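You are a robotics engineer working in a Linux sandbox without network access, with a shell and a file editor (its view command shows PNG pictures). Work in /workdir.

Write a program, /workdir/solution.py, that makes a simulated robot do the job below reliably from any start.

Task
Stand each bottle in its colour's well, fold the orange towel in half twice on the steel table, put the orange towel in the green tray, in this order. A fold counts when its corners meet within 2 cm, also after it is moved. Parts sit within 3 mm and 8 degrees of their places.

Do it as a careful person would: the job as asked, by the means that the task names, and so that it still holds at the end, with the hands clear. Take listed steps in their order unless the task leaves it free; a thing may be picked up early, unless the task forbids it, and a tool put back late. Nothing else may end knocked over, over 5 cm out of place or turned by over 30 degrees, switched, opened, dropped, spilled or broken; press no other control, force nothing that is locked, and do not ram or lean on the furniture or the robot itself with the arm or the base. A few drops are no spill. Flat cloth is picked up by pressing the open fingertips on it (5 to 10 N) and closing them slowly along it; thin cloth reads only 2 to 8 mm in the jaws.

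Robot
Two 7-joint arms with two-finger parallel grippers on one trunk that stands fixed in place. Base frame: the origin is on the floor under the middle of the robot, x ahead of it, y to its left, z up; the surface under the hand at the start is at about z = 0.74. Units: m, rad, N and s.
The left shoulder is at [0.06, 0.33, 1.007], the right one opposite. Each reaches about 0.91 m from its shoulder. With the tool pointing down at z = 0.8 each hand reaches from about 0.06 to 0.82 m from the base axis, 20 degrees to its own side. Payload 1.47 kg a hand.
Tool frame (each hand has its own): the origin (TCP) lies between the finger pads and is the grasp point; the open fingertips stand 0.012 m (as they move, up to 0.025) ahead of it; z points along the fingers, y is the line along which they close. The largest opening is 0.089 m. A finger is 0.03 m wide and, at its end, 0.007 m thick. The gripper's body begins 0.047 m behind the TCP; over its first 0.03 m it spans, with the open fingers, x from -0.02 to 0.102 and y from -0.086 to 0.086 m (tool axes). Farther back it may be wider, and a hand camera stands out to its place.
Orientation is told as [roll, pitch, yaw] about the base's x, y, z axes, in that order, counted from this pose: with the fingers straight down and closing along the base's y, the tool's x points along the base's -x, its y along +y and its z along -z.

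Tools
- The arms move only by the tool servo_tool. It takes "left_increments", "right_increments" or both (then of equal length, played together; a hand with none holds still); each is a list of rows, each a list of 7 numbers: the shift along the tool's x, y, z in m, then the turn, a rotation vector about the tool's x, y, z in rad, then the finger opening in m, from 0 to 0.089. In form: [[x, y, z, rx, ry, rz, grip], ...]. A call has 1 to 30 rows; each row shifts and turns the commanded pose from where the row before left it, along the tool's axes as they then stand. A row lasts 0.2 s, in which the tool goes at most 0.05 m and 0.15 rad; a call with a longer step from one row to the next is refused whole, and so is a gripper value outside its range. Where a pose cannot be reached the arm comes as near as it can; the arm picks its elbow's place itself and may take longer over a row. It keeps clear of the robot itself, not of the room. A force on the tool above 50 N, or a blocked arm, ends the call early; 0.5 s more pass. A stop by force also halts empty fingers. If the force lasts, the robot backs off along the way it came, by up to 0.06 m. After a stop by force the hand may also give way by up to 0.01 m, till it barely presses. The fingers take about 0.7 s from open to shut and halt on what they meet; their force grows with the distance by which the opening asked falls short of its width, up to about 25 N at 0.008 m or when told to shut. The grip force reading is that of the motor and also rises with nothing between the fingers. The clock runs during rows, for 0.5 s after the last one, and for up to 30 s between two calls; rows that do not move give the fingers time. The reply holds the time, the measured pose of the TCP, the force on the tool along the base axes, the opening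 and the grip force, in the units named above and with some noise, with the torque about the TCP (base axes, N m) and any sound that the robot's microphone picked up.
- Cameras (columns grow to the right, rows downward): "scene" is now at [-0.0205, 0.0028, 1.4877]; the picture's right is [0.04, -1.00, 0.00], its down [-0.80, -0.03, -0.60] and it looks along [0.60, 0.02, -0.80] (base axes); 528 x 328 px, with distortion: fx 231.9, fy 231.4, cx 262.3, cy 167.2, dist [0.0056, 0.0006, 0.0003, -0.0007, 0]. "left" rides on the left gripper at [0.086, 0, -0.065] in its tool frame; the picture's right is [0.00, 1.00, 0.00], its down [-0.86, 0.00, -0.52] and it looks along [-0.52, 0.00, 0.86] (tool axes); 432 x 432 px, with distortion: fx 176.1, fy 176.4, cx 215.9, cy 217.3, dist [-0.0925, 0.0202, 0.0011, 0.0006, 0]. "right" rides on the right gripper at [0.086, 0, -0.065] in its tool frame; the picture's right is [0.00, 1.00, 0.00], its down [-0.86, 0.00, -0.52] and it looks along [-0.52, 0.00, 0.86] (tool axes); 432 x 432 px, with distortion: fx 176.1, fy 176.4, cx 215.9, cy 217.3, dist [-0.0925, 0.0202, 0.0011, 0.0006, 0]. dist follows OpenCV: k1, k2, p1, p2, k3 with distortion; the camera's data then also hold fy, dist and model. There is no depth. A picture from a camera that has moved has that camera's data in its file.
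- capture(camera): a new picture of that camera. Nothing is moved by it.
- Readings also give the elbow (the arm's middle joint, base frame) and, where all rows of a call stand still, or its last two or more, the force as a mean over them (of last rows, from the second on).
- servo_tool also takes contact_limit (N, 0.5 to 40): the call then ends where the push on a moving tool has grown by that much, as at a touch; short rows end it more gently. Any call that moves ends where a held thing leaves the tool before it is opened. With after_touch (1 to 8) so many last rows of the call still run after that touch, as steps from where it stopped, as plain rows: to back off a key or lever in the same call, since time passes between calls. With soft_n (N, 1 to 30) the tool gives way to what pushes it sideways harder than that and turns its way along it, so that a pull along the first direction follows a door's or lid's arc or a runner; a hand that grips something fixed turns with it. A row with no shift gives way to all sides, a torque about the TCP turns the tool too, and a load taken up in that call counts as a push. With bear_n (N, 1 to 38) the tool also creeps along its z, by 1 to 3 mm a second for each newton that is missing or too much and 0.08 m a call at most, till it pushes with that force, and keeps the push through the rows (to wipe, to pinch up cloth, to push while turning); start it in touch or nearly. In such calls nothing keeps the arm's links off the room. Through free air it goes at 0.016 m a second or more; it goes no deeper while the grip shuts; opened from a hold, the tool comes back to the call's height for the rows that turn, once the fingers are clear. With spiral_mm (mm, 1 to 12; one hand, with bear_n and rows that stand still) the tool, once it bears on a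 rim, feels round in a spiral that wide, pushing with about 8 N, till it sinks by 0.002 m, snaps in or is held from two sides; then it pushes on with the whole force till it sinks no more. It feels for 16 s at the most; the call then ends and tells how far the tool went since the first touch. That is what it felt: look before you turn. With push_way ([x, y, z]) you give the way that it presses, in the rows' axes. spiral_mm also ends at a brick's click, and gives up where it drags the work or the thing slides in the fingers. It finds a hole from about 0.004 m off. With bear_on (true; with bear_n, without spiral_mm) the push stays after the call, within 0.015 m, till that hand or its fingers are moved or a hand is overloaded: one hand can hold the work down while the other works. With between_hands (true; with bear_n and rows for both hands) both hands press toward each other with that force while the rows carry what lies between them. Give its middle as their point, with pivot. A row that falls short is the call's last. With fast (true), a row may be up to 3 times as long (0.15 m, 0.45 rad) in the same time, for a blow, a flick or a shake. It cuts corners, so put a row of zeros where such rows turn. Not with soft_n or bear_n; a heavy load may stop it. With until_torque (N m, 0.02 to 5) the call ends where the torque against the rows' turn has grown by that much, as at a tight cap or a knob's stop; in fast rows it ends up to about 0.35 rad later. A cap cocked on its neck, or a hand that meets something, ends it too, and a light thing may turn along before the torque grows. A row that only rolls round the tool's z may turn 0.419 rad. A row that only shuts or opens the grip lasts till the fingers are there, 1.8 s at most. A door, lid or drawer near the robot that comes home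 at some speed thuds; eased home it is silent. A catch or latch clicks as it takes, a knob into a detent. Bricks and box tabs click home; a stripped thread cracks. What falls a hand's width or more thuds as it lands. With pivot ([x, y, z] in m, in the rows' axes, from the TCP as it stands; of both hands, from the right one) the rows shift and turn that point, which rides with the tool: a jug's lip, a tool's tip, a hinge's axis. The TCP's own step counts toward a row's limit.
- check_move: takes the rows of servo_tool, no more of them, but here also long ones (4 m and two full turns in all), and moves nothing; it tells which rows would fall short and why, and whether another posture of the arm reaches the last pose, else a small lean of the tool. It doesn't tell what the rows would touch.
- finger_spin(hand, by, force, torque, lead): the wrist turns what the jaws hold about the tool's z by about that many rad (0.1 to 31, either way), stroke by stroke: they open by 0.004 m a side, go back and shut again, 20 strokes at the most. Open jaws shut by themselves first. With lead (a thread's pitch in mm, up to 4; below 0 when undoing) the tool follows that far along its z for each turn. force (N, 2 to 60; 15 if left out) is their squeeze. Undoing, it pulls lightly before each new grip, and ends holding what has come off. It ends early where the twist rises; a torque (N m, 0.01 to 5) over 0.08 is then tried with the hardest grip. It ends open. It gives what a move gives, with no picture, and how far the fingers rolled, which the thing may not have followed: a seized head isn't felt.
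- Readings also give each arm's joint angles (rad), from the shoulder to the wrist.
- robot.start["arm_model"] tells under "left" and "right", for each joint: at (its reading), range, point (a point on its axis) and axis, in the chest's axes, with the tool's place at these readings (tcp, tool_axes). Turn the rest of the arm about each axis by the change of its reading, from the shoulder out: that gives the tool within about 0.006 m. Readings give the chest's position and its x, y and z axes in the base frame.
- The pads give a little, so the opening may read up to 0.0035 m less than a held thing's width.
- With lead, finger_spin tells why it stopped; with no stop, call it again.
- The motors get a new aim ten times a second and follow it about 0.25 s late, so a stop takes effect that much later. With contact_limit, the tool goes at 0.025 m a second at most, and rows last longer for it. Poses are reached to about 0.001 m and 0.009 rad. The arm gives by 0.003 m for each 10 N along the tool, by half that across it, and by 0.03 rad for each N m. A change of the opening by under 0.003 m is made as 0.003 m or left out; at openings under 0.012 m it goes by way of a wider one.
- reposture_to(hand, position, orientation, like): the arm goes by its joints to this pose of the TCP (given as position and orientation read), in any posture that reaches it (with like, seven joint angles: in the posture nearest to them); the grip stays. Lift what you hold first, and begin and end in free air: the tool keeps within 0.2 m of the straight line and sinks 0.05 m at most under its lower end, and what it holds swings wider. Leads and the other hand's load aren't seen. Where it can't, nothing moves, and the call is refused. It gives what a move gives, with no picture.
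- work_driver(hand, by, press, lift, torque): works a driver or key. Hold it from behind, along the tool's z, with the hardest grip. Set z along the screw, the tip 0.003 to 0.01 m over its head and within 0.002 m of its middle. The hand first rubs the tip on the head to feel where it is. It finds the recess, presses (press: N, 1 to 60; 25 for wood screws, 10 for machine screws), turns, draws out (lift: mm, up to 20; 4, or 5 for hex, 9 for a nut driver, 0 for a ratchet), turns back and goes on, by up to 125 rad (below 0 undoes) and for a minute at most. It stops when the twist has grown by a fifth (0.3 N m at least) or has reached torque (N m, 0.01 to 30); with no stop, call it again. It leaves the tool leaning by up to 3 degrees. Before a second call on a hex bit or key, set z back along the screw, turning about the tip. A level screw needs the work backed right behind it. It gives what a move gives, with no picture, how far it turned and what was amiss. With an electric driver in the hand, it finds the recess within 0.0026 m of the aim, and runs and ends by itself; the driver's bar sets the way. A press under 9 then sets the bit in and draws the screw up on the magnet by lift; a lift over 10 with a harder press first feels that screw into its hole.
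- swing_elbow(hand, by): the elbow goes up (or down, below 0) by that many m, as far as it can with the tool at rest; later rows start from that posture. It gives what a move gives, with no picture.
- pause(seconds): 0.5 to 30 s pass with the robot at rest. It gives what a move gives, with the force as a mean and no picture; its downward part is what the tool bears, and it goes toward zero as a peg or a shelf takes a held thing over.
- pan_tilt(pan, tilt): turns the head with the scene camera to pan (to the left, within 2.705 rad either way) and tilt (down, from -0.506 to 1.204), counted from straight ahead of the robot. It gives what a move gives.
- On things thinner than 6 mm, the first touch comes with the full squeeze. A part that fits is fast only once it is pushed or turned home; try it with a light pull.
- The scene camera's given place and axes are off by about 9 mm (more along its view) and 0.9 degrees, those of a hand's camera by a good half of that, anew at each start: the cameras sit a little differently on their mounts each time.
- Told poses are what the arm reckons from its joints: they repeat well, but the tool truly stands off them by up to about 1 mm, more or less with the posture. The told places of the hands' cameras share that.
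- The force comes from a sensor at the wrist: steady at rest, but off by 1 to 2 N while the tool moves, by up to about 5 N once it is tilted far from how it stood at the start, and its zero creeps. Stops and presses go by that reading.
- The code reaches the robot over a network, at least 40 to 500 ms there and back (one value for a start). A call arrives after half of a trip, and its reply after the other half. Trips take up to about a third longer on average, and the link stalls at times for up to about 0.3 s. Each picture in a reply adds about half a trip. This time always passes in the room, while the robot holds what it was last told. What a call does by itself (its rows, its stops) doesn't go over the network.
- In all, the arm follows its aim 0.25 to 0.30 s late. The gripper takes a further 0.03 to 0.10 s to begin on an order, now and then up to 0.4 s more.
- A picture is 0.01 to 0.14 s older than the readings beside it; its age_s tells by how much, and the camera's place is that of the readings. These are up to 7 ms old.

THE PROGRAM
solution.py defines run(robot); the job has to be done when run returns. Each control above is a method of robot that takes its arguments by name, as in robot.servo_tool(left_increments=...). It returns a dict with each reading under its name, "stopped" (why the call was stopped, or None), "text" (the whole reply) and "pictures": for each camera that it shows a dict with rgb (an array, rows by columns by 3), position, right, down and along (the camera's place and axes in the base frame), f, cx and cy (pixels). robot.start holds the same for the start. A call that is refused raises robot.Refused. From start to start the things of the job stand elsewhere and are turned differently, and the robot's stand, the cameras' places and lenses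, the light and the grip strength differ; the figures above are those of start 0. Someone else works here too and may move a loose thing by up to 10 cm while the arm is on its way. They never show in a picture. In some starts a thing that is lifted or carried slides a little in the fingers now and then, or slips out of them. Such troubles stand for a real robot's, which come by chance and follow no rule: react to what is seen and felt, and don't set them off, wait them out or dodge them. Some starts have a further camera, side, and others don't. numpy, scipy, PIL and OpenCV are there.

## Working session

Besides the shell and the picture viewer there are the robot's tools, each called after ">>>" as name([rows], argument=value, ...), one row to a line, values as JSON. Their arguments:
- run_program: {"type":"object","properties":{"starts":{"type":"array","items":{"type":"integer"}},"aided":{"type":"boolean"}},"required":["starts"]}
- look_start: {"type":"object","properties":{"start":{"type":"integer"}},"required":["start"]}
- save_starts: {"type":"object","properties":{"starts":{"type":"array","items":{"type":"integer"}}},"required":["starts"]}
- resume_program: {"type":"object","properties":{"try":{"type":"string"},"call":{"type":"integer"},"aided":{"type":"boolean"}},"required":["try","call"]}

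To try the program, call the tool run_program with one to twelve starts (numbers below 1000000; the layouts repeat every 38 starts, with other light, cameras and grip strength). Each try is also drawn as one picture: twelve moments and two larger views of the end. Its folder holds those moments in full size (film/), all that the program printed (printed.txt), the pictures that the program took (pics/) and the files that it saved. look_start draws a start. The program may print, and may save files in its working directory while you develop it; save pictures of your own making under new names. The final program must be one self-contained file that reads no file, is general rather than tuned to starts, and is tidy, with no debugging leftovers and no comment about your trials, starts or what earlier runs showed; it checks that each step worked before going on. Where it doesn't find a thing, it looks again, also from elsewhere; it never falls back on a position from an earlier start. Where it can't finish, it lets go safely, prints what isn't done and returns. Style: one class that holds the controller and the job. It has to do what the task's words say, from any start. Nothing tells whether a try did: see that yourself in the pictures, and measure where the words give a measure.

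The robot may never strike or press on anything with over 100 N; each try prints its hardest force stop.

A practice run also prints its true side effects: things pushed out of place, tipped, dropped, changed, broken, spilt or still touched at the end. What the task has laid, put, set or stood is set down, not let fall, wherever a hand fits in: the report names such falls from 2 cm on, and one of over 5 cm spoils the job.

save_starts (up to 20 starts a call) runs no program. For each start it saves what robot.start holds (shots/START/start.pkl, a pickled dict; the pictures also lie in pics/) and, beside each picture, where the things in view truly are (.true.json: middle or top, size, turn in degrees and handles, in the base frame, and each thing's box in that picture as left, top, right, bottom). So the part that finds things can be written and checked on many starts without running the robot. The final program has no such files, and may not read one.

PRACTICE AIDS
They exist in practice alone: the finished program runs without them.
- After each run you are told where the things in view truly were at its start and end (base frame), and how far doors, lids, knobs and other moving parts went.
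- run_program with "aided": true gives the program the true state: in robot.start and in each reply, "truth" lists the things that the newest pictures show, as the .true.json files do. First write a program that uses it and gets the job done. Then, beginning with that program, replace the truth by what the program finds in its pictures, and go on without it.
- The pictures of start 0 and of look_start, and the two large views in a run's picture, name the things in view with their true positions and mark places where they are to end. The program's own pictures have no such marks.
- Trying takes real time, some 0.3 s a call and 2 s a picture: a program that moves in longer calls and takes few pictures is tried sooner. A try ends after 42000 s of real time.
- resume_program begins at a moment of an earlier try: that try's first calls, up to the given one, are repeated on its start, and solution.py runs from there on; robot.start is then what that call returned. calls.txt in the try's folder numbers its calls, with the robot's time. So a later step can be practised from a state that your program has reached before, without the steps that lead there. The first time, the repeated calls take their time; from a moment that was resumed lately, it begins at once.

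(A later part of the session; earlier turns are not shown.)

```bash
cd /workdir; ls; wc -l src/*.py; cat src/a_*.py src/b_*.py
```

```text
dev
pics
runs
shots
solution.py
src
src_020
src_022
start0
  209 src/a_head.py
  195 src/b_cam.py
  122 src/c_bottle.py
   60 src/d_cloth.py
  186 src/e_ctrl.py
  342 src/f_bottles.py
  346 src/g_towel.py
 1460 total
"""Stand seven bottles in their wells, fold the towel twice and lay it in the tray."""
from itertools import product
from types import SimpleNamespace

import cv2
import numpy as np
from scipy.ndimage import gaussian_filter1d, map_coordinates, maximum_filter
from scipy.optimize import least_squares
from scipy.spatial import KDTree
from scipy.spatial.transform import Rotation

UP = np.array([0.0, 0.0, 1.0])
AHEAD = np.array([1.0, 0.0, 0.0])
LEFT = np.array([0.0, 1.0, 0.0])
TABLE = 0.74

# The bottles, in the order of their wells from left to right.
NAMES = ("red", "yellow", "blue", "green", "white", "purple", "pink")
RADIUS = np.array([0.032, 0.027, 0.040, 0.022, 0.035, 0.025, 0.030]) / 2
HEIGHT = np.array([0.089, 0.079, 0.069, 0.094, 0.074, 0.084, 0.064])
WHITE = NAMES.index("white")
LABEL = 0.027                   # the height at which a label begins
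CAP = 0.9 * RADIUS - 0.0008     # the radius of each cap
# Hue in degrees, the spread of that hue, and the least saturation.
HUES = {"red": (0, 9, 0.30), "yellow": (49, 13, 0.30), "blue": (220, 20, 0.25), "green": (124, 22, 0.22),
        "purple": (272, 22, 0.22), "pink": (-20, 11, 0.22), "towel": (21, 11, 0.40), "tray": (93, 24, 0.08)}

# The rack: the height of its top, the pitch of the wells, the width of the ring round each.
RACK_TOP = TABLE + 0.0303
PITCH = 0.055
RING = 0.0071
WELL_DEPTH = 0.026
# How far the table reaches from the middle well toward the robot, and to each side.
TABLE_FRONT, TABLE_SIDE = 0.39, 0.62

TOWEL = np.array([0.28, 0.42])
HANG = 0.153                    # how far the twice folded towel hangs below the fingertips
TRAY = np.array([0.28, 0.22])
TRAY_FLOOR, TRAY_RIM = TABLE + 0.004, TABLE + 0.03

# How a hand can hold a standing bottle: its lean, and how far the TCP is below the bottle's top.
GRIPS = ((0.0, 0.015), (0.25, 0.015), (0.45, 0.015), (0.6, 0.015), (0.25, 0.006), (0.45, 0.006), (0.6, 0.006))
OPEN = 0.089
LOOK_DOWN = 0.54                # the lean at which a hand's camera looks straight down
CARRY = TABLE + 0.115           # a carried bottle's foot, or a fingertip, clears every bottle at this height

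CAMERA = np.array([0.086, 0.0, -0.065])
DOWNWARD = np.diag([-1.0, 1.0, -1.0])
HANDS = ("left", "right")
PARK = {"left": np.array([0.32, 0.58, 1.03]), "right": np.array([0.32, -0.58, 1.03])}
ACROSS = 0.28                   # how far a hand may go past the robot's middle, toward the parked hand
SHOULDER = {"left": np.array([0.06, 0.33, 1.007]), "right": np.array([0.06, -0.33, 1.007])}


# ---------------------------------------------------------------- geometry

def unit(v):
    return v / np.linalg.norm(v)


def at(p, z):
    return np.array([p[0], p[1], z])


def level(angle):
    return np.array([np.cos(angle), np.sin(angle), 0.0])


def bearing(v):
    return np.arctan2(v[1], v[0])


def wrap(angle, period=2 * np.pi):
    return (angle + period / 2) % period - period / 2


def turn(vector):
    return cv2.Rodrigues(np.asarray(vector, float))[0]


def turn_vector(matrix):
    return Rotation.from_matrix(matrix).as_rotvec()


def tool(head, lean=0.0):
    """Tool axes with the camera toward `head` and the fingers leaning that way by `lean`."""
    c, s = np.cos(lean), np.sin(lean)
    return turn(UP * head) @ np.array([[c, 0, s], [0, -1, 0], [s, 0, -c]])


def tilted(axes, way, angle):
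    """The same axes, tilted so that the fingers point toward the level direction `way`."""
    return turn(np.cross(way, UP) * angle) @ axes


def tip_reach(width):
    """How far the fingertips stand ahead of the TCP."""
    return np.interp(width, [0, 0.02, 0.04, 0.06, 0.089], [0.025, 0.0245, 0.023, 0.020, 0.012])


def grid(*axes):
    return np.stack(np.meshgrid(*axes, indexing="ij"), -1)


def ramp(value, low, high):
    return np.clip((value - low) / (high - low), 0, 1)


def circle(count):
    angles = np.linspace(0, 2 * np.pi, count, endpoint=False)
    return np.c_[np.cos(angles), np.sin(angles), 0 * angles]


def other(hand):
    return HANDS[hand == "left"]


def tips_at(point, axes):
    """The pose of a shut hand whose fingertips are at `point`."""
    return point - axes[:, 2] * 0.024, axes


def inner_tip_at(point, axes, outward, roll, width, reach=None):
    """The pose, rolled about the level axes' x, that has the pad edge of the finger opposite `outward` at `point`."""
    rolled = tilted(axes, -outward, roll)
    across = outward * np.cos(roll) - UP * np.sin(roll)
    return point + across * width / 2 - rolled[:, 2] * (tip_reach(width) if reach is None else reach), rolled


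def moved_along(pose, before, after):
    """A hand's pose at a bottle, shifted and turned about the vertical as the bottle is: from one (foot, axis) to another."""
    swing = turn(UP * (bearing(after[1]) - bearing(before[1])))
    return after[0] + swing @ (pose[0] - before[0]), swing @ pose[1]


def row(start, goal, width):
    """The servo_tool row that leads from one pose to another."""
    return [*map(float, (goal[0] - start[0]) @ start[1]), *map(float, turn_vector(start[1].T @ goal[1])), float(width)]


def still(width, count=1):
    return [[0.0] * 6 + [float(width)]] * count


def swing_between(hand, start, goal):
    """Split a change of pose into a swing about the vertical that keeps the wrist in range, and the rest."""
    sides = [bearing(place - SHOULDER[hand]) for place, _ in (start, goal)]
    heads = [bearing(axes[:, 1]) + np.pi / 2 for _, axes in (start, goal)]
    swing = wrap(heads[1] - sides[1]) - wrap(heads[0] - sides[0]) + wrap(sides[1] - sides[0])
    return swing, turn_vector(start[1].T @ turn(-UP * swing) @ goal[1])


# ---------------------------------------------------------------- the arm and the room it needs

def forward(arm, joints):
    """The tool's place and axes, and each joint's point and axis, in the chest's frame."""
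    rotation, shift, points, axes = np.eye(3), np.zeros(3), [], []
    for point, axis, angle in zip(np.array(arm["point"]), np.array(arm["axis"]), joints - arm["at"]):
        points.append(rotation @ point + shift)
        axes.append(rotation @ axis)
        step = turn(unit(axis) * angle)
        shift, rotation = shift + rotation @ (point - step @ point), rotation @ step
    return rotation @ arm["tcp"] + shift, rotation @ np.array(arm["tool_axes"]).T, np.array(points), np.array(axes)


def inverse(arm, hand, place, axes):
    """Joint angles, elbow up, for a pose in the chest's frame; None if it is out of reach."""
    mirror = 1 if hand == "right" else -1
    side = bearing(place - arm["point"][0])
    joints = np.array([mirror * side, 0.2, 0, 1.9, 0, 1.0, -mirror * wrap(bearing(axes[:, 1]) + np.pi / 2 - side)])
    low, high = np.array(arm["range"]).T
    for _ in range(40):
        tcp, rotation, points, hinges = forward(arm, joints)
        error = np.r_[place - tcp, 0.3 * cv2.Rodrigues(axes @ rotation.T)[0].ravel(), -0.03 * joints[2]]
        if abs(error).max() < 2e-4:
            break
        jacobian = np.vstack([np.cross(hinges, tcp - points).T, 0.3 * hinges.T, 0.03 * np.eye(7)[2]])
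        change = np.linalg.solve(jacobian.T @ jacobian + 1e-4 * np.eye(7), jacobian.T @ error)
        joints = np.clip(joints + change * min(1, 0.4 / (abs(change).max() + 1e-9)), low + 0.1, high - 0.1)
    return joints if np.linalg.norm(error[:6]) < 0.002 else None


def hand_boxes(width):
    """Boxes round the fingers, the palm, the camera and the wrist, in tool axes: (box, low or high, xyz)."""
    tip, boxes = tip_reach(width), []
    for front, back, thick, wide in ((0, 0.02, 0.010, 0.016), (0.02, 0.036, 0.013, 0.016),
                                     (0.036, 0.047, 0.023, 0.018), (0.047, 0.08, 0.038, 0.02)):
        boxes += [[[-wide, y, tip - back], [wide, y + thick, tip - front]] for y in (width / 2, -width / 2 - thick)]
    return np.array(boxes + [[[-0.04, -0.065, -0.16], [0.04, 0.065, -0.05]],
                             [[0.0, -0.04, -0.11], [0.104, 0.04, -0.047]],
                             [[-0.05, -0.05, -0.28], [0.05, 0.05, -0.16]]])


def box_corners(boxes):
    return np.array([grid(*box.T).reshape(-1, 3) for box in boxes]).reshape(-1, 3)


def box_distance(points, low, high):
    """The distance of points from a box; below zero inside it."""
    beyond = np.maximum(low - points, points - high)
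    return np.linalg.norm(np.maximum(beyond, 0), axis=-1) + np.minimum(beyond.max(-1), 0)


def bottle_surface(k, foot, axis):
    side = unit(np.cross(axis, AHEAD if axis[2] > 0.7 else UP))
    ring = circle(10)[:, :2] @ np.array([side, np.cross(axis, side)]) * RADIUS[k]
    body = [foot + axis * t + ring for t in np.linspace(0, HEIGHT[k] - 0.016, 7)]
    return np.vstack(body + [foot + axis * HEIGHT[k] + share * ring for share in (0.3, 0.82)])


# ---------------------------------------------------------------- pictures

def new_view(picture, hand, pose, width):
    return SimpleNamespace(
        hand=hand, pose=pose, width=width, rgb=picture["rgb"].astype(np.float32), masks={}, hsv=None,
        told_at=np.array(picture["position"], float),
        told_axes=np.array([picture["right"], picture["down"], picture["along"]], float).T,
        lens=np.array([[picture["f"], 0, picture["cx"]], [0, picture.get("fy", picture["f"]), picture["cy"]], [0, 0, 1]]),
        dist=np.array(picture.get("dist", np.zeros(5)), float))


def mounted(view, error):
    """Correct the camera's told place and axes by its mounting error: a shift and a turn in its own axes."""
    view.at = view.told_at + view.told_axes @ error[:3]
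    view.axes = view.told_axes @ turn(error[3:])
    return view


def project(view, points):
    local = (points - view.at) @ view.axes
    depth = np.maximum(local[..., 2], 1e-3)
    x, y = local[..., 0] / depth, local[..., 1] / depth
    k1, k2, p1, p2 = view.dist[:4]
    r = np.minimum(x * x + y * y, 9.0)
    gain = 1 + k1 * r + k2 * r * r
    u = x * gain + 2 * p1 * x * y + p2 * (r + 2 * x * x)
    v = y * gain + 2 * p2 * x * y + p1 * (r + 2 * y * y)
    return np.clip(np.stack([u, v], -1) * view.lens.diagonal()[:2] + view.lens[:2, 2], -2e3, 2e3)


def on_plane(view, pixels, z):
    """Where the rays through these pixels meet the level plane at height z."""
    flat = cv2.undistortPointsIter(np.asarray(pixels, float).reshape(-1, 1, 2), view.lens, view.dist,
                                   None, None, (cv2.TERM_CRITERIA_COUNT, 12, 0)).reshape(-1, 2)
    rays = np.c_[flat, np.ones(len(flat))] @ view.axes.T
    return view.at + rays * (z - view.at[2]) / np.minimum(rays[:, 2:], -1e-3)


def sample(image, pixels, outside=0.0):
    return map_coordinates(image, [pixels[..., 1], pixels[..., 0]], order=1, cval=outside)


def balance(view):
    """Take out the colour cast and the exposure, with the steel table as grey; mark what the hand hides."""
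    rows, columns = view.rgb.shape[:2]
    place, axes = view.pose
    view.clear = np.ones((rows, columns), np.float32)
    palm = np.array([[0.02, -0.1, -0.07], [0.042, 0.1, -0.05]])
    for box in [*hand_boxes(view.width)[:8], palm]:
        points = grid(*np.linspace(*box, 5).T).reshape(-1, 3)
        hull = cv2.convexHull(project(view, place + points @ axes.T).astype(np.int32))
        cv2.fillConvexPoly(view.clear, hull, 0)
    view.clear = cv2.erode(view.clear, np.ones((5, 5)))
    pixels = grid(np.arange(0, columns, 4), np.arange(0, rows, 4)).reshape(-1, 2)
    spots, colours = on_plane(view, pixels, TABLE), view.rgb[pixels[:, 1], pixels[:, 0]] + 1
    grey = ((view.clear[pixels[:, 1], pixels[:, 0]] > 0) & (colours.max(1) < 1.5 * colours.min(1))
            & (colours.max(1) < 235) & (colours.min(1) > 35))
    steel = grey & (abs(spots[:, 0] - 0.62) < 0.25) & (abs(spots[:, 1]) < 0.6)
    colours = colours[steel] if steel.sum() > 100 else colours[grey] if grey.sum() > 100 else np.full((1, 3), 128.0)
    gain = np.median(colours / colours.mean(1, keepdims=True), 0) * np.median(colours.mean(1))
    # An overexposed channel is brighter than it reads, so it is not toned down.
    view.rgb = (view.rgb / (gain + (gain.min() - gain) * ramp(view.rgb, 235, 252))).astype(np.float32)
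    view.hsv = cv2.cvtColor(cv2.GaussianBlur(view.rgb, (0, 0), 0.6) + 0.03, cv2.COLOR_RGB2HSV)
    view.value = view.rgb.max(2)
    return view


def mask(view, name):
    """How well each pixel shows this colour, from 0 to 1."""
    if name not in view.masks:
        hue, saturation, value = np.moveaxis(view.hsv, 2, 0)
        if name == "white":
            match = ramp(value, 0.75, 1.25) * ramp(saturation, 0.35, 0.2)
        elif name == "paper":
            match = ramp(value, 1.15, 1.45) * ramp(saturation, 0.35, 0.2)
        elif name == "tinted":
            match = ramp(saturation, 0.2, 0.4)
        elif name == "dark":
            match = ramp(value, 0.9, 0.45) * ramp(saturation, 0.45, 0.3)
        else:
            centre, spread, least = HUES[name]
            match = (ramp(abs(wrap(hue - centre, 360)), 1.4 * spread, 0.7 * spread)
                     * ramp(saturation, 0.6 * least, 1.4 * least) * ramp(value, 0.12, 0.25))
        view.masks[name] = (match * view.clear).astype(np.float32)
    return view.masks[name]


def steps(profiles, offsets):
    """The offset and the strength of the steepest fall along each profile."""
    slope = -gaussian_filter1d(profiles, 2, axis=-1, order=1, mode="nearest")
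    whole = np.isfinite(slope).all(-1)
    slope = np.nan_to_num(slope)
    best = slope[..., 1:-1].argmax(-1)[..., None] + 1
    a, b, c = (np.take_along_axis(slope, best + i, -1)[..., 0] for i in (-1, 0, 1))
    part = np.clip(0.5 * (a - c) / np.minimum(a - 2 * b + c, -1e-9), -1, 1)
    return offsets[best[..., 0]] + part * (offsets[1] - offsets[0]), b * whole * (b >= a) * (b >= c)


def robust_solve(matrix, values, scale, weights=1.0):
    """Linear least squares that gives little weight to outliers; returns the solution and the residuals."""
    residual = np.zeros(len(values))
    for width in scale * np.array([8, 8, 4, 2, 1, 1, 1]):
        w = weights / np.sqrt(1 + (residual / width) ** 2)
        solution = np.linalg.lstsq(matrix * w[:, None], values * w, rcond=None)[0]
        residual = values - matrix @ solution
    return solution, residual


# ---------------------------------------------------------------- the rack

def wells_of(rack):
    """The middles of the seven wells; the rack is (x, y, z, yaw) of its middle well."""
    return rack[:3] + np.outer(3 - np.arange(7), level(rack[3] + np.pi / 2)) * PITCH


def find_rack(views):
    """Match the row of coloured rings on the rack's top; returns the rack and how many rings support it."""
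    step = 0.002
    plane = grid(np.arange(0.5, 1.0, step), np.arange(-0.5, 0.45, step), [RACK_TOP])[:, :, 0]
    distance = np.hypot(*np.moveaxis(grid(*[np.arange(-18, 19) * step] * 2), -1, 0))
    pixels = [project(view, plane) for view in views]
    answers = {}
    for k in set(range(7)) - {WHITE}:
        ring = abs(distance - RADIUS[k] - 0.004) < 0.003
        hole, beyond = distance < RADIUS[k] - 0.002, abs(distance - RADIUS[k] - 0.0125) < 0.002
        kernel = ring / ring.sum() - hole / hole.sum() - beyond / beyond.sum()
        seen = [cv2.filter2D(sample(mask(view, NAMES[k]), uv), -1, kernel) for view, uv in zip(views, pixels)]
        answers[k] = maximum_filter(np.clip(np.max(seen, 0), 0, 0.5), 4)
    best = (-1.0,)
    for yaw in np.radians([0, -3, 3, -6, 6]):
        shifts = np.round(wells_of(np.array([0, 0, 0, yaw]))[:, :2] / step).astype(int)
        rings = np.array([np.roll(answer, -shifts[k], (0, 1)) for k, answer in answers.items()])
        total = cv2.GaussianBlur(rings.sum(0), (0, 0), 1.0) * (1 - abs(yaw))
        i, j = np.unravel_index(total.argmax(), total.shape)
        if total[i, j] > best[0]:
            best = (total[i, j], np.r_[plane[i, j], yaw], int((rings[:, i, j] > 0.12).sum()))
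    return best[1:]


def fit_ring(view, centre, k, spans=(0.005, 0.003, 0.002), least=34):
    """Fit the outer edge of ring k near `centre`; returns its middle, or None if too little of it shows."""
    outward, radius = circle(48), RADIUS[k] + RING
    for span in spans:
        offsets = np.arange(-span, span + 1e-9, 0.00025)
        pixels = project(view, centre + outward[:, None] * (radius + offsets)[:, None])
        found, strength = steps(sample(view.value, pixels, np.nan), offsets)
        good = (strength > 0.012) & (sample(view.clear, pixels).min(1) > 0.5)
        if good.sum() < least:
            return None
        solution, residual = robust_solve(np.c_[outward[good, :2], np.ones(good.sum())], found[good], 0.0003)
        centre, radius = centre + at(solution, 0), radius + solution[2]
    fits = (abs(residual) < 0.0006).sum() >= least and abs(radius - RADIUS[k] - RING) < 0.002
    return centre if fits else None


def ring_marks(view, wells):
    """The pixels of the rings' middles in this view, as (k, pixel)."""
    shifts = grid(*[np.arange(-0.02, 0.0201, 0.002)] * 2, [0.0]).reshape(-1, 1, 3)
    total = 0
    for k, well in enumerate(wells):
        for radius, sign in ((RADIUS[k] + 0.004, 1), (RADIUS[k] - 0.004, -1)):
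            pixels = project(view, well + shifts + circle(12) * radius)
            total = total + sign * sample(mask(view, NAMES[k]), pixels).mean(1)
    shift = shifts[np.argmax(total), 0]
    centres = [fit_ring(view, well + shift, k) for k, well in enumerate(wells)]
    return [(k, project(view, centre)) for k, centre in enumerate(centres) if centre is not None]


def calibrate(views, rack, mounts):
    """Solve for the rack and both cameras' mounting errors from the rings in all views."""
    hands = list(mounts)
    state = np.r_[rack, np.ravel([mounts[hand] for hand in hands])]
    leeway = np.r_[0.0002, np.tile([0.005] * 3 + [0.009] * 3, len(hands))]

    def apply(state):
        for view in views:
            mounted(view, state[4:].reshape(-1, 6)[hands.index(view.hand)])
        return wells_of(state[:4])

    def misfit(state):
        wells = apply(state)
        errors = [project(view, wells[k]) - pixel for view, k, pixel in marks]
        return np.r_[np.ravel(errors), 0.2 * np.r_[state[2] - RACK_TOP, state[4:]] / leeway]

    for _ in range(3):
        wells = apply(state)
        marks = [(view, k, pixel) for view in views for k, pixel in ring_marks(view, wells)]
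        fit = least_squares(misfit, state, loss="soft_l1", f_scale=0.3, x_scale=0.001)
        state = fit.x
    apply(state)
    close = np.hypot(*fit.fun[:2 * len(marks)].reshape(-1, 2).T) < 0.7
    support = {hand: sum(ok and mark[0].hand == hand for ok, mark in zip(close, marks)) for hand in hands}
    return state[:4], dict(zip(hands, state[4:].reshape(-1, 6))), support
```

```bash
cd /workdir; cat src/c_*.py src/d_*.py src/e_*.py
```

```text
# ---------------------------------------------------------------- the bottles

def edge_strength(view, points, tangents, blur):
    """How strong an edge runs along each tangent, from 0 to 1, and whether the point is in sight."""
    if blur not in view.masks:
        smooth = cv2.GaussianBlur(np.sqrt(view.rgb + 0.02), (0, 0), blur)
        dx, dy = (cv2.Sobel(smooth, -1, *way, ksize=1) * np.hypot(blur, 1) for way in ((1, 0), (0, 1)))
        view.masks[blur] = (dx * dx).sum(2), (dx * dy).sum(2), (dy * dy).sum(2)
    pixels = project(view, points)
    a, b = np.moveaxis(project(view, points + 0.0005 * tangents) - pixels, -1, 0)
    xx, xy, yy = (sample(image, pixels) for image in view.masks[blur])
    across = (b * b * xx - 2 * a * b * xy + a * a * yy) / (a * a + b * b + 1e-12)
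    strength = np.sqrt(np.maximum(2 * across - xx - yy, 0))
    return strength / (strength + 0.25), sample(view.clear, pixels)


def facing(view, k, feet, axes):
    """For each bottle three rows: its axis, across it, and toward the camera; and how much from the side it is seen."""
    sight = view.at - feet - axes * HEIGHT[k] / 2
    across = np.cross(sight / np.linalg.norm(sight, axis=1, keepdims=True), axes)
    sidelong = np.linalg.norm(across, axis=1)
    across /= sidelong[:, None] + 1e-9
    return np.stack([axes + 0 * across, across, np.cross(axes, across)], 1), sidelong


def contour_score(view, k, feet, axes, blur):
    """How well the edges of bottle k show in each of these poses; about 1 at best."""
    r, h = RADIUS[k], HEIGHT[k]
    bands = [(t, r) for t in (0.0, LABEL, h - 0.026)[:1 if k == WHITE else 3]] + [(h - 0.015, CAP[k])]
    marks = [(t, radius, angle, 1) for t, radius in bands for angle in np.linspace(-1.1, 1.1, 7)]
    marks += [(h, CAP[k], angle, 1) for angle in np.pi + np.linspace(-1.3, 1.3, 11)]
    flanks = [(t, r) for t in np.linspace(0.004, h - 0.026, 4)] + [(h - 0.008, CAP[k]), (h - 0.004, CAP[k])]
    marks += [(t, radius, angle, 0) for t, radius in flanks for angle in (-1.4, 1.4)]
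    t, radius, angle, curved = np.array(marks).T
    frames = facing(view, k, feet, axes)[0]
    points = feet[:, None] + np.c_[t, radius * np.sin(angle), radius * np.cos(angle)] @ frames
    tangents = np.c_[1 - curved, curved * np.cos(angle), -curved * np.sin(angle)] @ frames
    strength, seen = edge_strength(view, points, tangents, blur)
    return ((strength - 0.2) * seen).mean(1) / 0.4


def bottle_match(view, k, feet, frames):
    """How well one view shows bottle k; each frame's rows are its axis, across it, and toward the camera."""
    r, h = RADIUS[k], HEIGHT[k]

    def seen(name, points):
        return sample(mask(view, name), project(view, feet[:, None] + np.array(points) @ frames)).mean(1)

    def band(heights, radius=r):
        return [[t, s * radius, np.sqrt(1 - s * s) * radius] for t in heights for s in (-0.7, 0, 0.7)]

    def beside(heights, radius=r, sides=(-1, 1)):
        return [[t, s * (radius + gap), 0] for t in heights for s in sides for gap in (0.002, 0.004)]

    foot, shoulder, label = [0.003, 0.013, 0.023], [h - 0.023, h - 0.018], [0.031, h - 0.030]
    around = [beside([h - 0.008, h], 0.8 * r + 0.001, [side]) for side in (-1, 1)]
    around += [band(shoulder), [[h + 0.004, s * 0.5 * r, -0.8 * r - 0.003] for s in (-1, 0, 1)]]
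    cap = seen("dark", band([h - 0.010, h - 0.005], 0.8 * r)) - np.max([seen("dark", p) for p in around], 0)
    if k == WHITE:
        body = shoulder + label + foot[1:]
        printed = np.min([seen("paper", beside(foot + label, r + 0.003, [side])) for side in (-1, 1)], 0)
        return (cap * (0.5 + 0.5 * seen("white", band(body))) * (1 - printed) + 0.3 * seen("white", band(body))
                - 0.3 * seen("white", beside(body)) - seen("tinted", band(shoulder + foot)))
    name = NAMES[k]
    return (0.3 * cap + 0.45 * seen(name, band(foot)) + 0.35 * seen(name, band(shoulder))
            - 0.15 * seen(name, band(label + [-0.004])) - 0.4 * seen(name, beside(foot + shoulder)))


def bottle_score(views, k, feet, axes, least_weight, edges):
    """How well bottle k, with its foot at `feet` and its axis along `axes`, explains the views; about 1 at best."""
    total, weights = 0, 0
    for view in views:
        frames, sidelong = facing(view, k, feet, axes)
        ends = project(view, feet[:, None] + np.array([[0, 0, RADIUS[k]], [HEIGHT[k], 0, 0]]) @ frames)
        weight = sample(view.clear, ends).min(1) * ramp(sidelong, 0.05, 0.5)
        match = bottle_match(view, k, feet, frames)
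        if edges:
            match = 0.7 * match + 0.5 * contour_score(view, k, feet, axes, 1.2)
        total, weights = total + weight * match, weights + weight
    return total / np.maximum(weights, least_weight)


def find_bottle(views, k, spots, lying=False, least_weight=2.2):
    """The best pose of bottle k over these spots of the table, standing or lying: (score, foot, axis)."""
    name, mark = ("dark", HEIGHT[k] - 0.006) if k == WHITE else (NAMES[k], 0.013)
    marks = spots + UP * (RADIUS[k] if lying else mark)
    marks = marks[np.max([sample(mask(view, name), project(view, marks)) for view in views], 0) > 0.3]
    if not len(marks):
        return -1.0, None, None
    yaws = np.linspace(0, 2 * np.pi, 24, endpoint=False) if lying else [0.0]
    poses = np.c_[np.repeat(marks, len(yaws), 0), np.tile(yaws, len(marks))]

    def placed(poses):
        axes = np.c_[np.cos(poses[:, 3]), np.sin(poses[:, 3]), 0 * poses[:, 3]] if lying else UP + 0 * poses[:, :3]
        return poses[:, :3] - axes * mark, axes

    moves = grid([-1, 0, 1], [-1, 0, 1], [0], [-20, 0, 20] if lying else [0]).reshape(-1, 4)
    poses = poses[np.argsort(-bottle_score(views, k, *placed(poses), least_weight, False))[:400]]
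    for step, kept in ((0.003, 12), (0.002, 6), (0.001, 3), (0.001, 1), (0.0005, 1), (0.00025, 1)):
        poses = poses[np.argsort(-bottle_score(views, k, *placed(poses), least_weight, True))[:kept]]
        poses = np.unique((poses[:, None] + moves * step).reshape(-1, 4).round(6), axis=0)
    scores = bottle_score(views, k, *placed(poses), least_weight, True)
    feet, axes = placed(poses)
    return scores.max(), feet[scores.argmax()], axes[scores.argmax()]


def fit_standing(view, k, foot):
    """The place near `foot` at which the edges of standing bottle k fit best: (score, foot)."""
    feet = foot + grid(*[np.arange(-0.012, 0.0121, 0.002)] * 2, [0.0]).reshape(-1, 3)
    moves = grid([-1, 0, 1], [-1, 0, 1], [0]).reshape(-1, 3) / 1000
    for step, blur, kept in ((1, 1.5, 12), (1, 0.8, 8), (0.5, 0.8, 4), (0.5, 0.8, 2), (0.25, 0.8, 2), (0.25, 0.8, 1)):
        feet = feet[np.argsort(-contour_score(view, k, feet, UP, blur))[:kept]]
        feet = np.unique((feet[:, None] + moves * step).reshape(-1, 3).round(6), axis=0)
    scores = contour_score(view, k, feet, UP, 0.8)
    return scores.max(), feet[scores.argmax()]


def shows_seated(view, k, floor):
    """Whether bottle k stands on the floor of its well: it hides the dark hole, and its edges are where they belong."""
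    hole = project(view, floor + UP * WELL_DEPTH + circle(8) * 0.4 * RADIUS[k])
    return sample(view.value, hole).mean() > 0.55 and contour_score(view, k, floor[None], UP, 0.8)[0] > 0.33

# ---------------------------------------------------------------- the towel and the tray

def outline(view, name, z, rack, least=0.004):
    """The rectangle round the largest patch of this colour on the table, seen on the plane at height z.

    Its axis u points away from the robot and v to the left; `whole` tells that no part of it is out of sight.
    """
    step = 0.002
    plane = grid(rack[0] + np.arange(-0.45, 0.25, step), rack[1] + np.arange(-0.63, 0.63, step), [z])[:, :, 0]
    pixels = project(view, plane)
    seen = sample(view.clear - (name != "towel") * mask(view, "towel"), pixels)
    patch = sample(mask(view, name), pixels) > 0.5 * np.maximum(seen, 0.5)
    patch = cv2.morphologyEx(patch.astype(np.uint8), cv2.MORPH_OPEN, np.ones((2, 2)), anchor=(1, 1))
    contours = cv2.findContours(patch, cv2.RETR_EXTERNAL, cv2.CHAIN_APPROX_NONE)[0]
    contour = max(contours, key=lambda c: cv2.contourArea(cv2.convexHull(c)), default=None)
    if contour is None or cv2.contourArea(cv2.convexHull(contour)) * step ** 2 < least:
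        return None
    columns, rows = contour[:, 0].T
    border = plane[rows, columns]
    hidden = maximum_filter(seen < 0.5, 7)[rows, columns]
    angle = wrap(-np.radians(cv2.minAreaRect(contour)[2]), np.pi / 2)
    for _ in range(2):
        u, v = level(angle), level(angle + np.pi / 2)
        local = border @ np.array([u, v]).T
        low, high = np.percentile(local, [4, 96], axis=0)
        middle, size = (low + high) / 2, high - low
        local -= middle
        side = (abs(local) - size / 2).argmax(1)
        sign = np.sign(local[np.arange(len(side)), side])
        along = local[np.arange(len(side)), 1 - side] * (1 - 2 * side)
        terms = np.c_[side == 0, side == 1, (side == 0) * sign, (side == 1) * sign, -along]
        shown = ~hidden if (~hidden).sum() > 20 else hidden
        gaps = local[np.arange(len(side)), side] - sign * size[side] / 2
        change = robust_solve(terms[shown], gaps[shown], 0.003)[0]
        centre = at((middle[0] + change[0]) * u + (middle[1] + change[1]) * v, TABLE)
        size, angle = size + 2 * change[2:4] + step, angle + change[4]
    return SimpleNamespace(centre=centre, u=level(angle), v=level(angle + np.pi / 2), size=size, border=border,
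                           whole=hidden.mean() < 0.03, fill=cv2.contourArea(contour) * step ** 2 / size.prod())


def towel_edge(view, point, outward, thickness, span=0.03):
    """The point of the towel's edge on the line through `point` along `outward`; None if it isn't seen."""
    offsets = np.arange(-span, span + 1e-9, 0.0005)
    lines = at(point, TABLE + thickness) + np.outer(np.linspace(-0.012, 0.012, 7), np.cross(UP, outward))
    pixels = project(view, lines[:, None] + outward * offsets[:, None])
    orange = sample(mask(view, "towel"), pixels) > 0.5
    last = len(offsets) - 1 - orange[:, ::-1].argmax(1)
    near = abs(np.arange(len(offsets)) - last[:, None]) <= 10
    redness = np.where(near, sample(view.rgb[..., 0] - view.rgb[..., 2], pixels), np.nan)
    half = (np.nanmax(redness, 1) + np.nanmin(redness, 1)) / 2
    found = offsets[last] + ((redness > half[:, None]).sum(1) - 10.5) * 0.0005
    good = (last > 10) & (last < len(offsets) - 11) & (np.where(near, sample(view.clear, pixels), 1).min(1) > 0.5)
    return at(point + outward * np.median(found[good]), TABLE) if good.sum() >= 3 else None


def towel_end(view, end, u, outward, inset):
    """The point near `end` on an end of the folded towel that lies `inset` from its open side, which is toward u."""
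    side = towel_edge(view, end + u * inset - outward * 0.035, u, 0.004)
    return None if side is None else towel_edge(view, side + outward * 0.035 - u * inset, outward, 0.004)

class Job:
    """The controller and the job."""

    def __init__(self, robot):
        self.robot = robot
        self.state = robot.start
        self.arms = robot.start["arm_model"]
        self.chest = np.array(robot.start["chest position"], float)
        self.width = {hand: min(OPEN, robot.start[hand + "_width"]) for hand in HANDS}
        self.mounts = {hand: np.zeros(6) for hand in HANDS}
        self.rack = self.tray = self.towel = None
        self.bottles = {}       # foot and axis of each bottle that has been found
        self.seated = set()
        self.knocks = 0
        self.undone = ["standing the bottles in their wells", "folding the towel", "putting the towel in the tray"]

    # ------------------------------------------------------------ moving

    def pose(self, hand):
        axes = Rotation.from_euler("xyz", self.state[hand + "_orientation"]).as_matrix() @ DOWNWARD
        return np.array(self.state[hand + "_position"], float), axes

    def note(self, reply):
        """Keep a call's readings, and give up if the arms run into something again and again."""
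        self.state = reply
        if any(words in (reply["stopped"] or "") for words in ("passed its limit", "blocked")):
            self.knocks += 1
            if self.knocks == 3:
                raise RuntimeError("the arms keep meeting something")

    def play(self, rows, **options):
        """Play rows for one hand or both; returns why they were stopped, or None."""
        for first in range(0, max(map(len, rows.values())), 30):
            part = {hand: each[first:first + 30] for hand, each in rows.items()}
            self.note(self.robot.servo_tool(**{hand + "_increments": part[hand] for hand in part}, **options))
            self.width.update({hand: part[hand][-1][6] for hand in part})
            if self.state["stopped"]:
                break
        return self.state["stopped"]

    def follow(self, paths, width=None, speed=0.045, spin=0.145, rest=0, **options):
        """Lead each hand through its list of poses, in step; returns why the move was stopped, or None."""
        widths = {hand: self.width[hand] if width is None else width for hand in paths}
        now = {hand: self.pose(hand) for hand in paths}
        rows = {hand: [] for hand in paths}
        for goals in zip(*paths.values()):
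            legs = [(hand, now[hand], goal, *swing_between(hand, now[hand], goal)) for hand, goal in zip(paths, goals)]
            count = 1 + int(max(max(np.linalg.norm(goal[0] - start[0]) / speed,
                                    np.linalg.norm(UP * swing + start[1] @ tilt) / spin)
                                for _, start, goal, swing, tilt in legs))
            for hand, start, goal, swing, tilt in legs:
                for s in np.arange(1, count + 1) / count:
                    pose = start[0] + (goal[0] - start[0]) * s, turn(UP * swing * s) @ start[1] @ turn(tilt * s)
                    rows[hand].append(row(now[hand], pose, widths[hand]))
                    now[hand] = pose
        return self.play({hand: rows[hand] + still(widths[hand], rest) for hand in paths}, **options)

    def move(self, hand, *poses, **options):
        return self.follow({hand: poses}, **options)

    def is_at(self, hand, pose, within=0.008):
        place, axes = self.pose(hand)
        return np.linalg.norm(place - pose[0]) < within and np.linalg.norm(turn_vector(axes.T @ pose[1])) < 0.05

    def go(self, hand, *poses, **options):
        """Move through free air and make sure of the arrival; returns whether the hand got there."""
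        if self.move(hand, *poses, **options):
            return False
        return self.is_at(hand, poses[-1]) or (not self.move(hand, poses[-1], **options) and self.is_at(hand, poses[-1]))

    def rise(self, hand, z=CARRY + 0.04, **options):
        place, axes = self.pose(hand)
        return place[2] > z - 0.005 or not self.move(hand, (at(place, z), axes), **options)

    def fingers(self, hands, width, rest=3, **options):
        return self.play({hand: still(width, rest) for hand in hands}, **options)

    def joints_for(self, hand, pose):
        return inverse(self.arms[hand], hand, pose[0] - self.chest, pose[1])

    def reaches(self, hand, *poses, spare=0.012):
        """Whether the arm reaches all these poses without stretching out or folding up."""
        for place, axes in poses:
            wrist = place - axes[:, 2] * 0.25
            across = max(place[1], wrist[1]) if hand == "right" else -min(place[1], wrist[1])
            wrist = wrist - SHOULDER[hand]
            if (np.linalg.norm(wrist) > 0.76 or np.hypot(*wrist[:2]) < 0.17 or across > ACROSS
                    or self.joints_for(hand, (place + unit(wrist) * spare, axes)) is None):
                return False
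        return True

    def reposture(self, hand, pose):
        """Go to a pose high over the table by the joints, ending with the elbow up."""
        joints = self.joints_for(hand, pose)
        like = {} if joints is None else {"like": joints.tolist()}
        orientation = Rotation.from_matrix(pose[1] @ DOWNWARD).as_euler("xyz").tolist()
        try:
            self.note(self.robot.reposture_to(hand=hand, position=pose[0].tolist(), orientation=orientation, **like))
        except self.robot.Refused:
            self.move(hand, pose)

    def lane(self, place):
        """The nearest place at which a hand can travel and turn well clear of the bottles and of the card behind them."""
        return np.array([min(place[0], self.rack[0] - 0.14), place[1], max(place[2], CARRY + 0.1)])

    def travel(self, hand, goal, **options):
        """Bring a hand to the lane in front of a goal; it goes by the joints, since rows let the elbow wander."""
        place, axes = self.pose(hand)
        poses = [(at(place, self.lane(place)[2]), axes), (self.lane(place), axes)]
        if np.linalg.norm(poses[1][0] - place) > 0.005 or options:
            self.move(hand, *poses, **options)
        self.reposture(hand, (self.lane(goal[0]), goal[1]))

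    def park(self, hand):
        pose = PARK[hand], tool(0, 0.2)
        if not self.is_at(hand, pose, 0.02):
            self.travel(hand, pose)

    # ------------------------------------------------------------ looking

    def look(self, hand):
        picture = self.robot.capture(camera=hand)["pictures"][hand]
        view = new_view(picture, hand, self.pose(hand), self.state[hand + "_width"])
        return balance(mounted(view, self.mounts[hand]))

    def look_from(self, hand, x, y, head=0.0, lean=LOOK_DOWN, z=1.0):
        """A picture from about this place, drawn into the range that suits the arm."""
        offset = at([x, y], 0) - at(SHOULDER[hand], 0)
        place = at(SHOULDER[hand] + unit(offset) * np.clip(np.linalg.norm(offset), 0.32, 0.66), z)
        pose = place, tool(head, lean)
        self.travel(hand, pose)
        self.move(hand, pose, width=OPEN, rest=1)
        return self.look(hand)

    def find_the_rack(self):
        views = []
        for hand, x, y in (("right", 0.42, -0.35), ("left", 0.36, 0.38)):
            self.reposture(hand, (np.array([x, y, 1.02]), tool(0, LOOK_DOWN)))
            views.append(self.look(hand))
        self.rack, rings = find_rack(views)
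        for y in (0.0, -0.2, 0.15):
            if rings >= 3:
                break
            views.append(self.look_from("right", 0.5, y, z=1.06))
            self.rack, rings = find_rack(views)
        if rings < 2:
            raise RuntimeError("the rack was not found")
        self.tray = self.find_patch("tray", TRAY_RIM, TRAY, views[0])

    def find_patch(self, name, z, size, view=None):
        """The outline of the tray or the towel, all of it in sight; the right hand looks until it has it."""
        aim = self.rack[:3] - (0.15, 0.4, 0) if name == "tray" else self.rack[:3] - (0.22, 0, 0)
        found = None
        for shift in ((0, 0), (0.03, 0.05), (-0.03, -0.1), (0.05, 0.15)):
            if view is None:
                self.park("left")
                view = self.look_from("right", aim[0] - 0.16 + shift[0], aim[1] + shift[1], z=1.05)
            patch, view = outline(view, name, z, self.rack), None
            if patch and patch.whole and (size is None or abs(patch.size - size).max() < 0.03):
                return patch
            if patch:
                aim, found = patch.centre, patch
        if found is None:
            raise RuntimeError(f"the {name} was not found")
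        return found

    def calibrate_cameras(self):
        """Look at the rings from four sides with each hand, to learn how its camera sits."""
        views = []
        for _ in range(2):
            for hand in ("right", "left"):
                self.park(other(hand))
                toward = at(self.rack[:3] - SHOULDER[hand], 0)
                way, mirror = unit(toward), 1 if hand == "left" else -1
                for back, z, spin, lean, tilt in ((0.16, 0.98, -1.6, 0.45, 0.25), (0.10, 0.99, 0, 0.7, 0),
                                                  (0.16, 0.98, 1.6, 0.1, 0.25), (0.3, 1.1, 0, LOOK_DOWN, 0)):
                    axes = tilted(tool(bearing(way) + mirror * spin, lean), way, tilt)
                    camera = at(SHOULDER[hand] + way * min(np.linalg.norm(toward) - back, 0.66), z)
                    self.move(hand, (camera - axes @ CAMERA, axes), width=OPEN, rest=1)
                    views.append(self.look(hand))
            self.rack, self.mounts, support = calibrate(views, self.rack, self.mounts)
            if min(support.values()) >= 8:
                return
        raise RuntimeError("the wells could not be made out")
```

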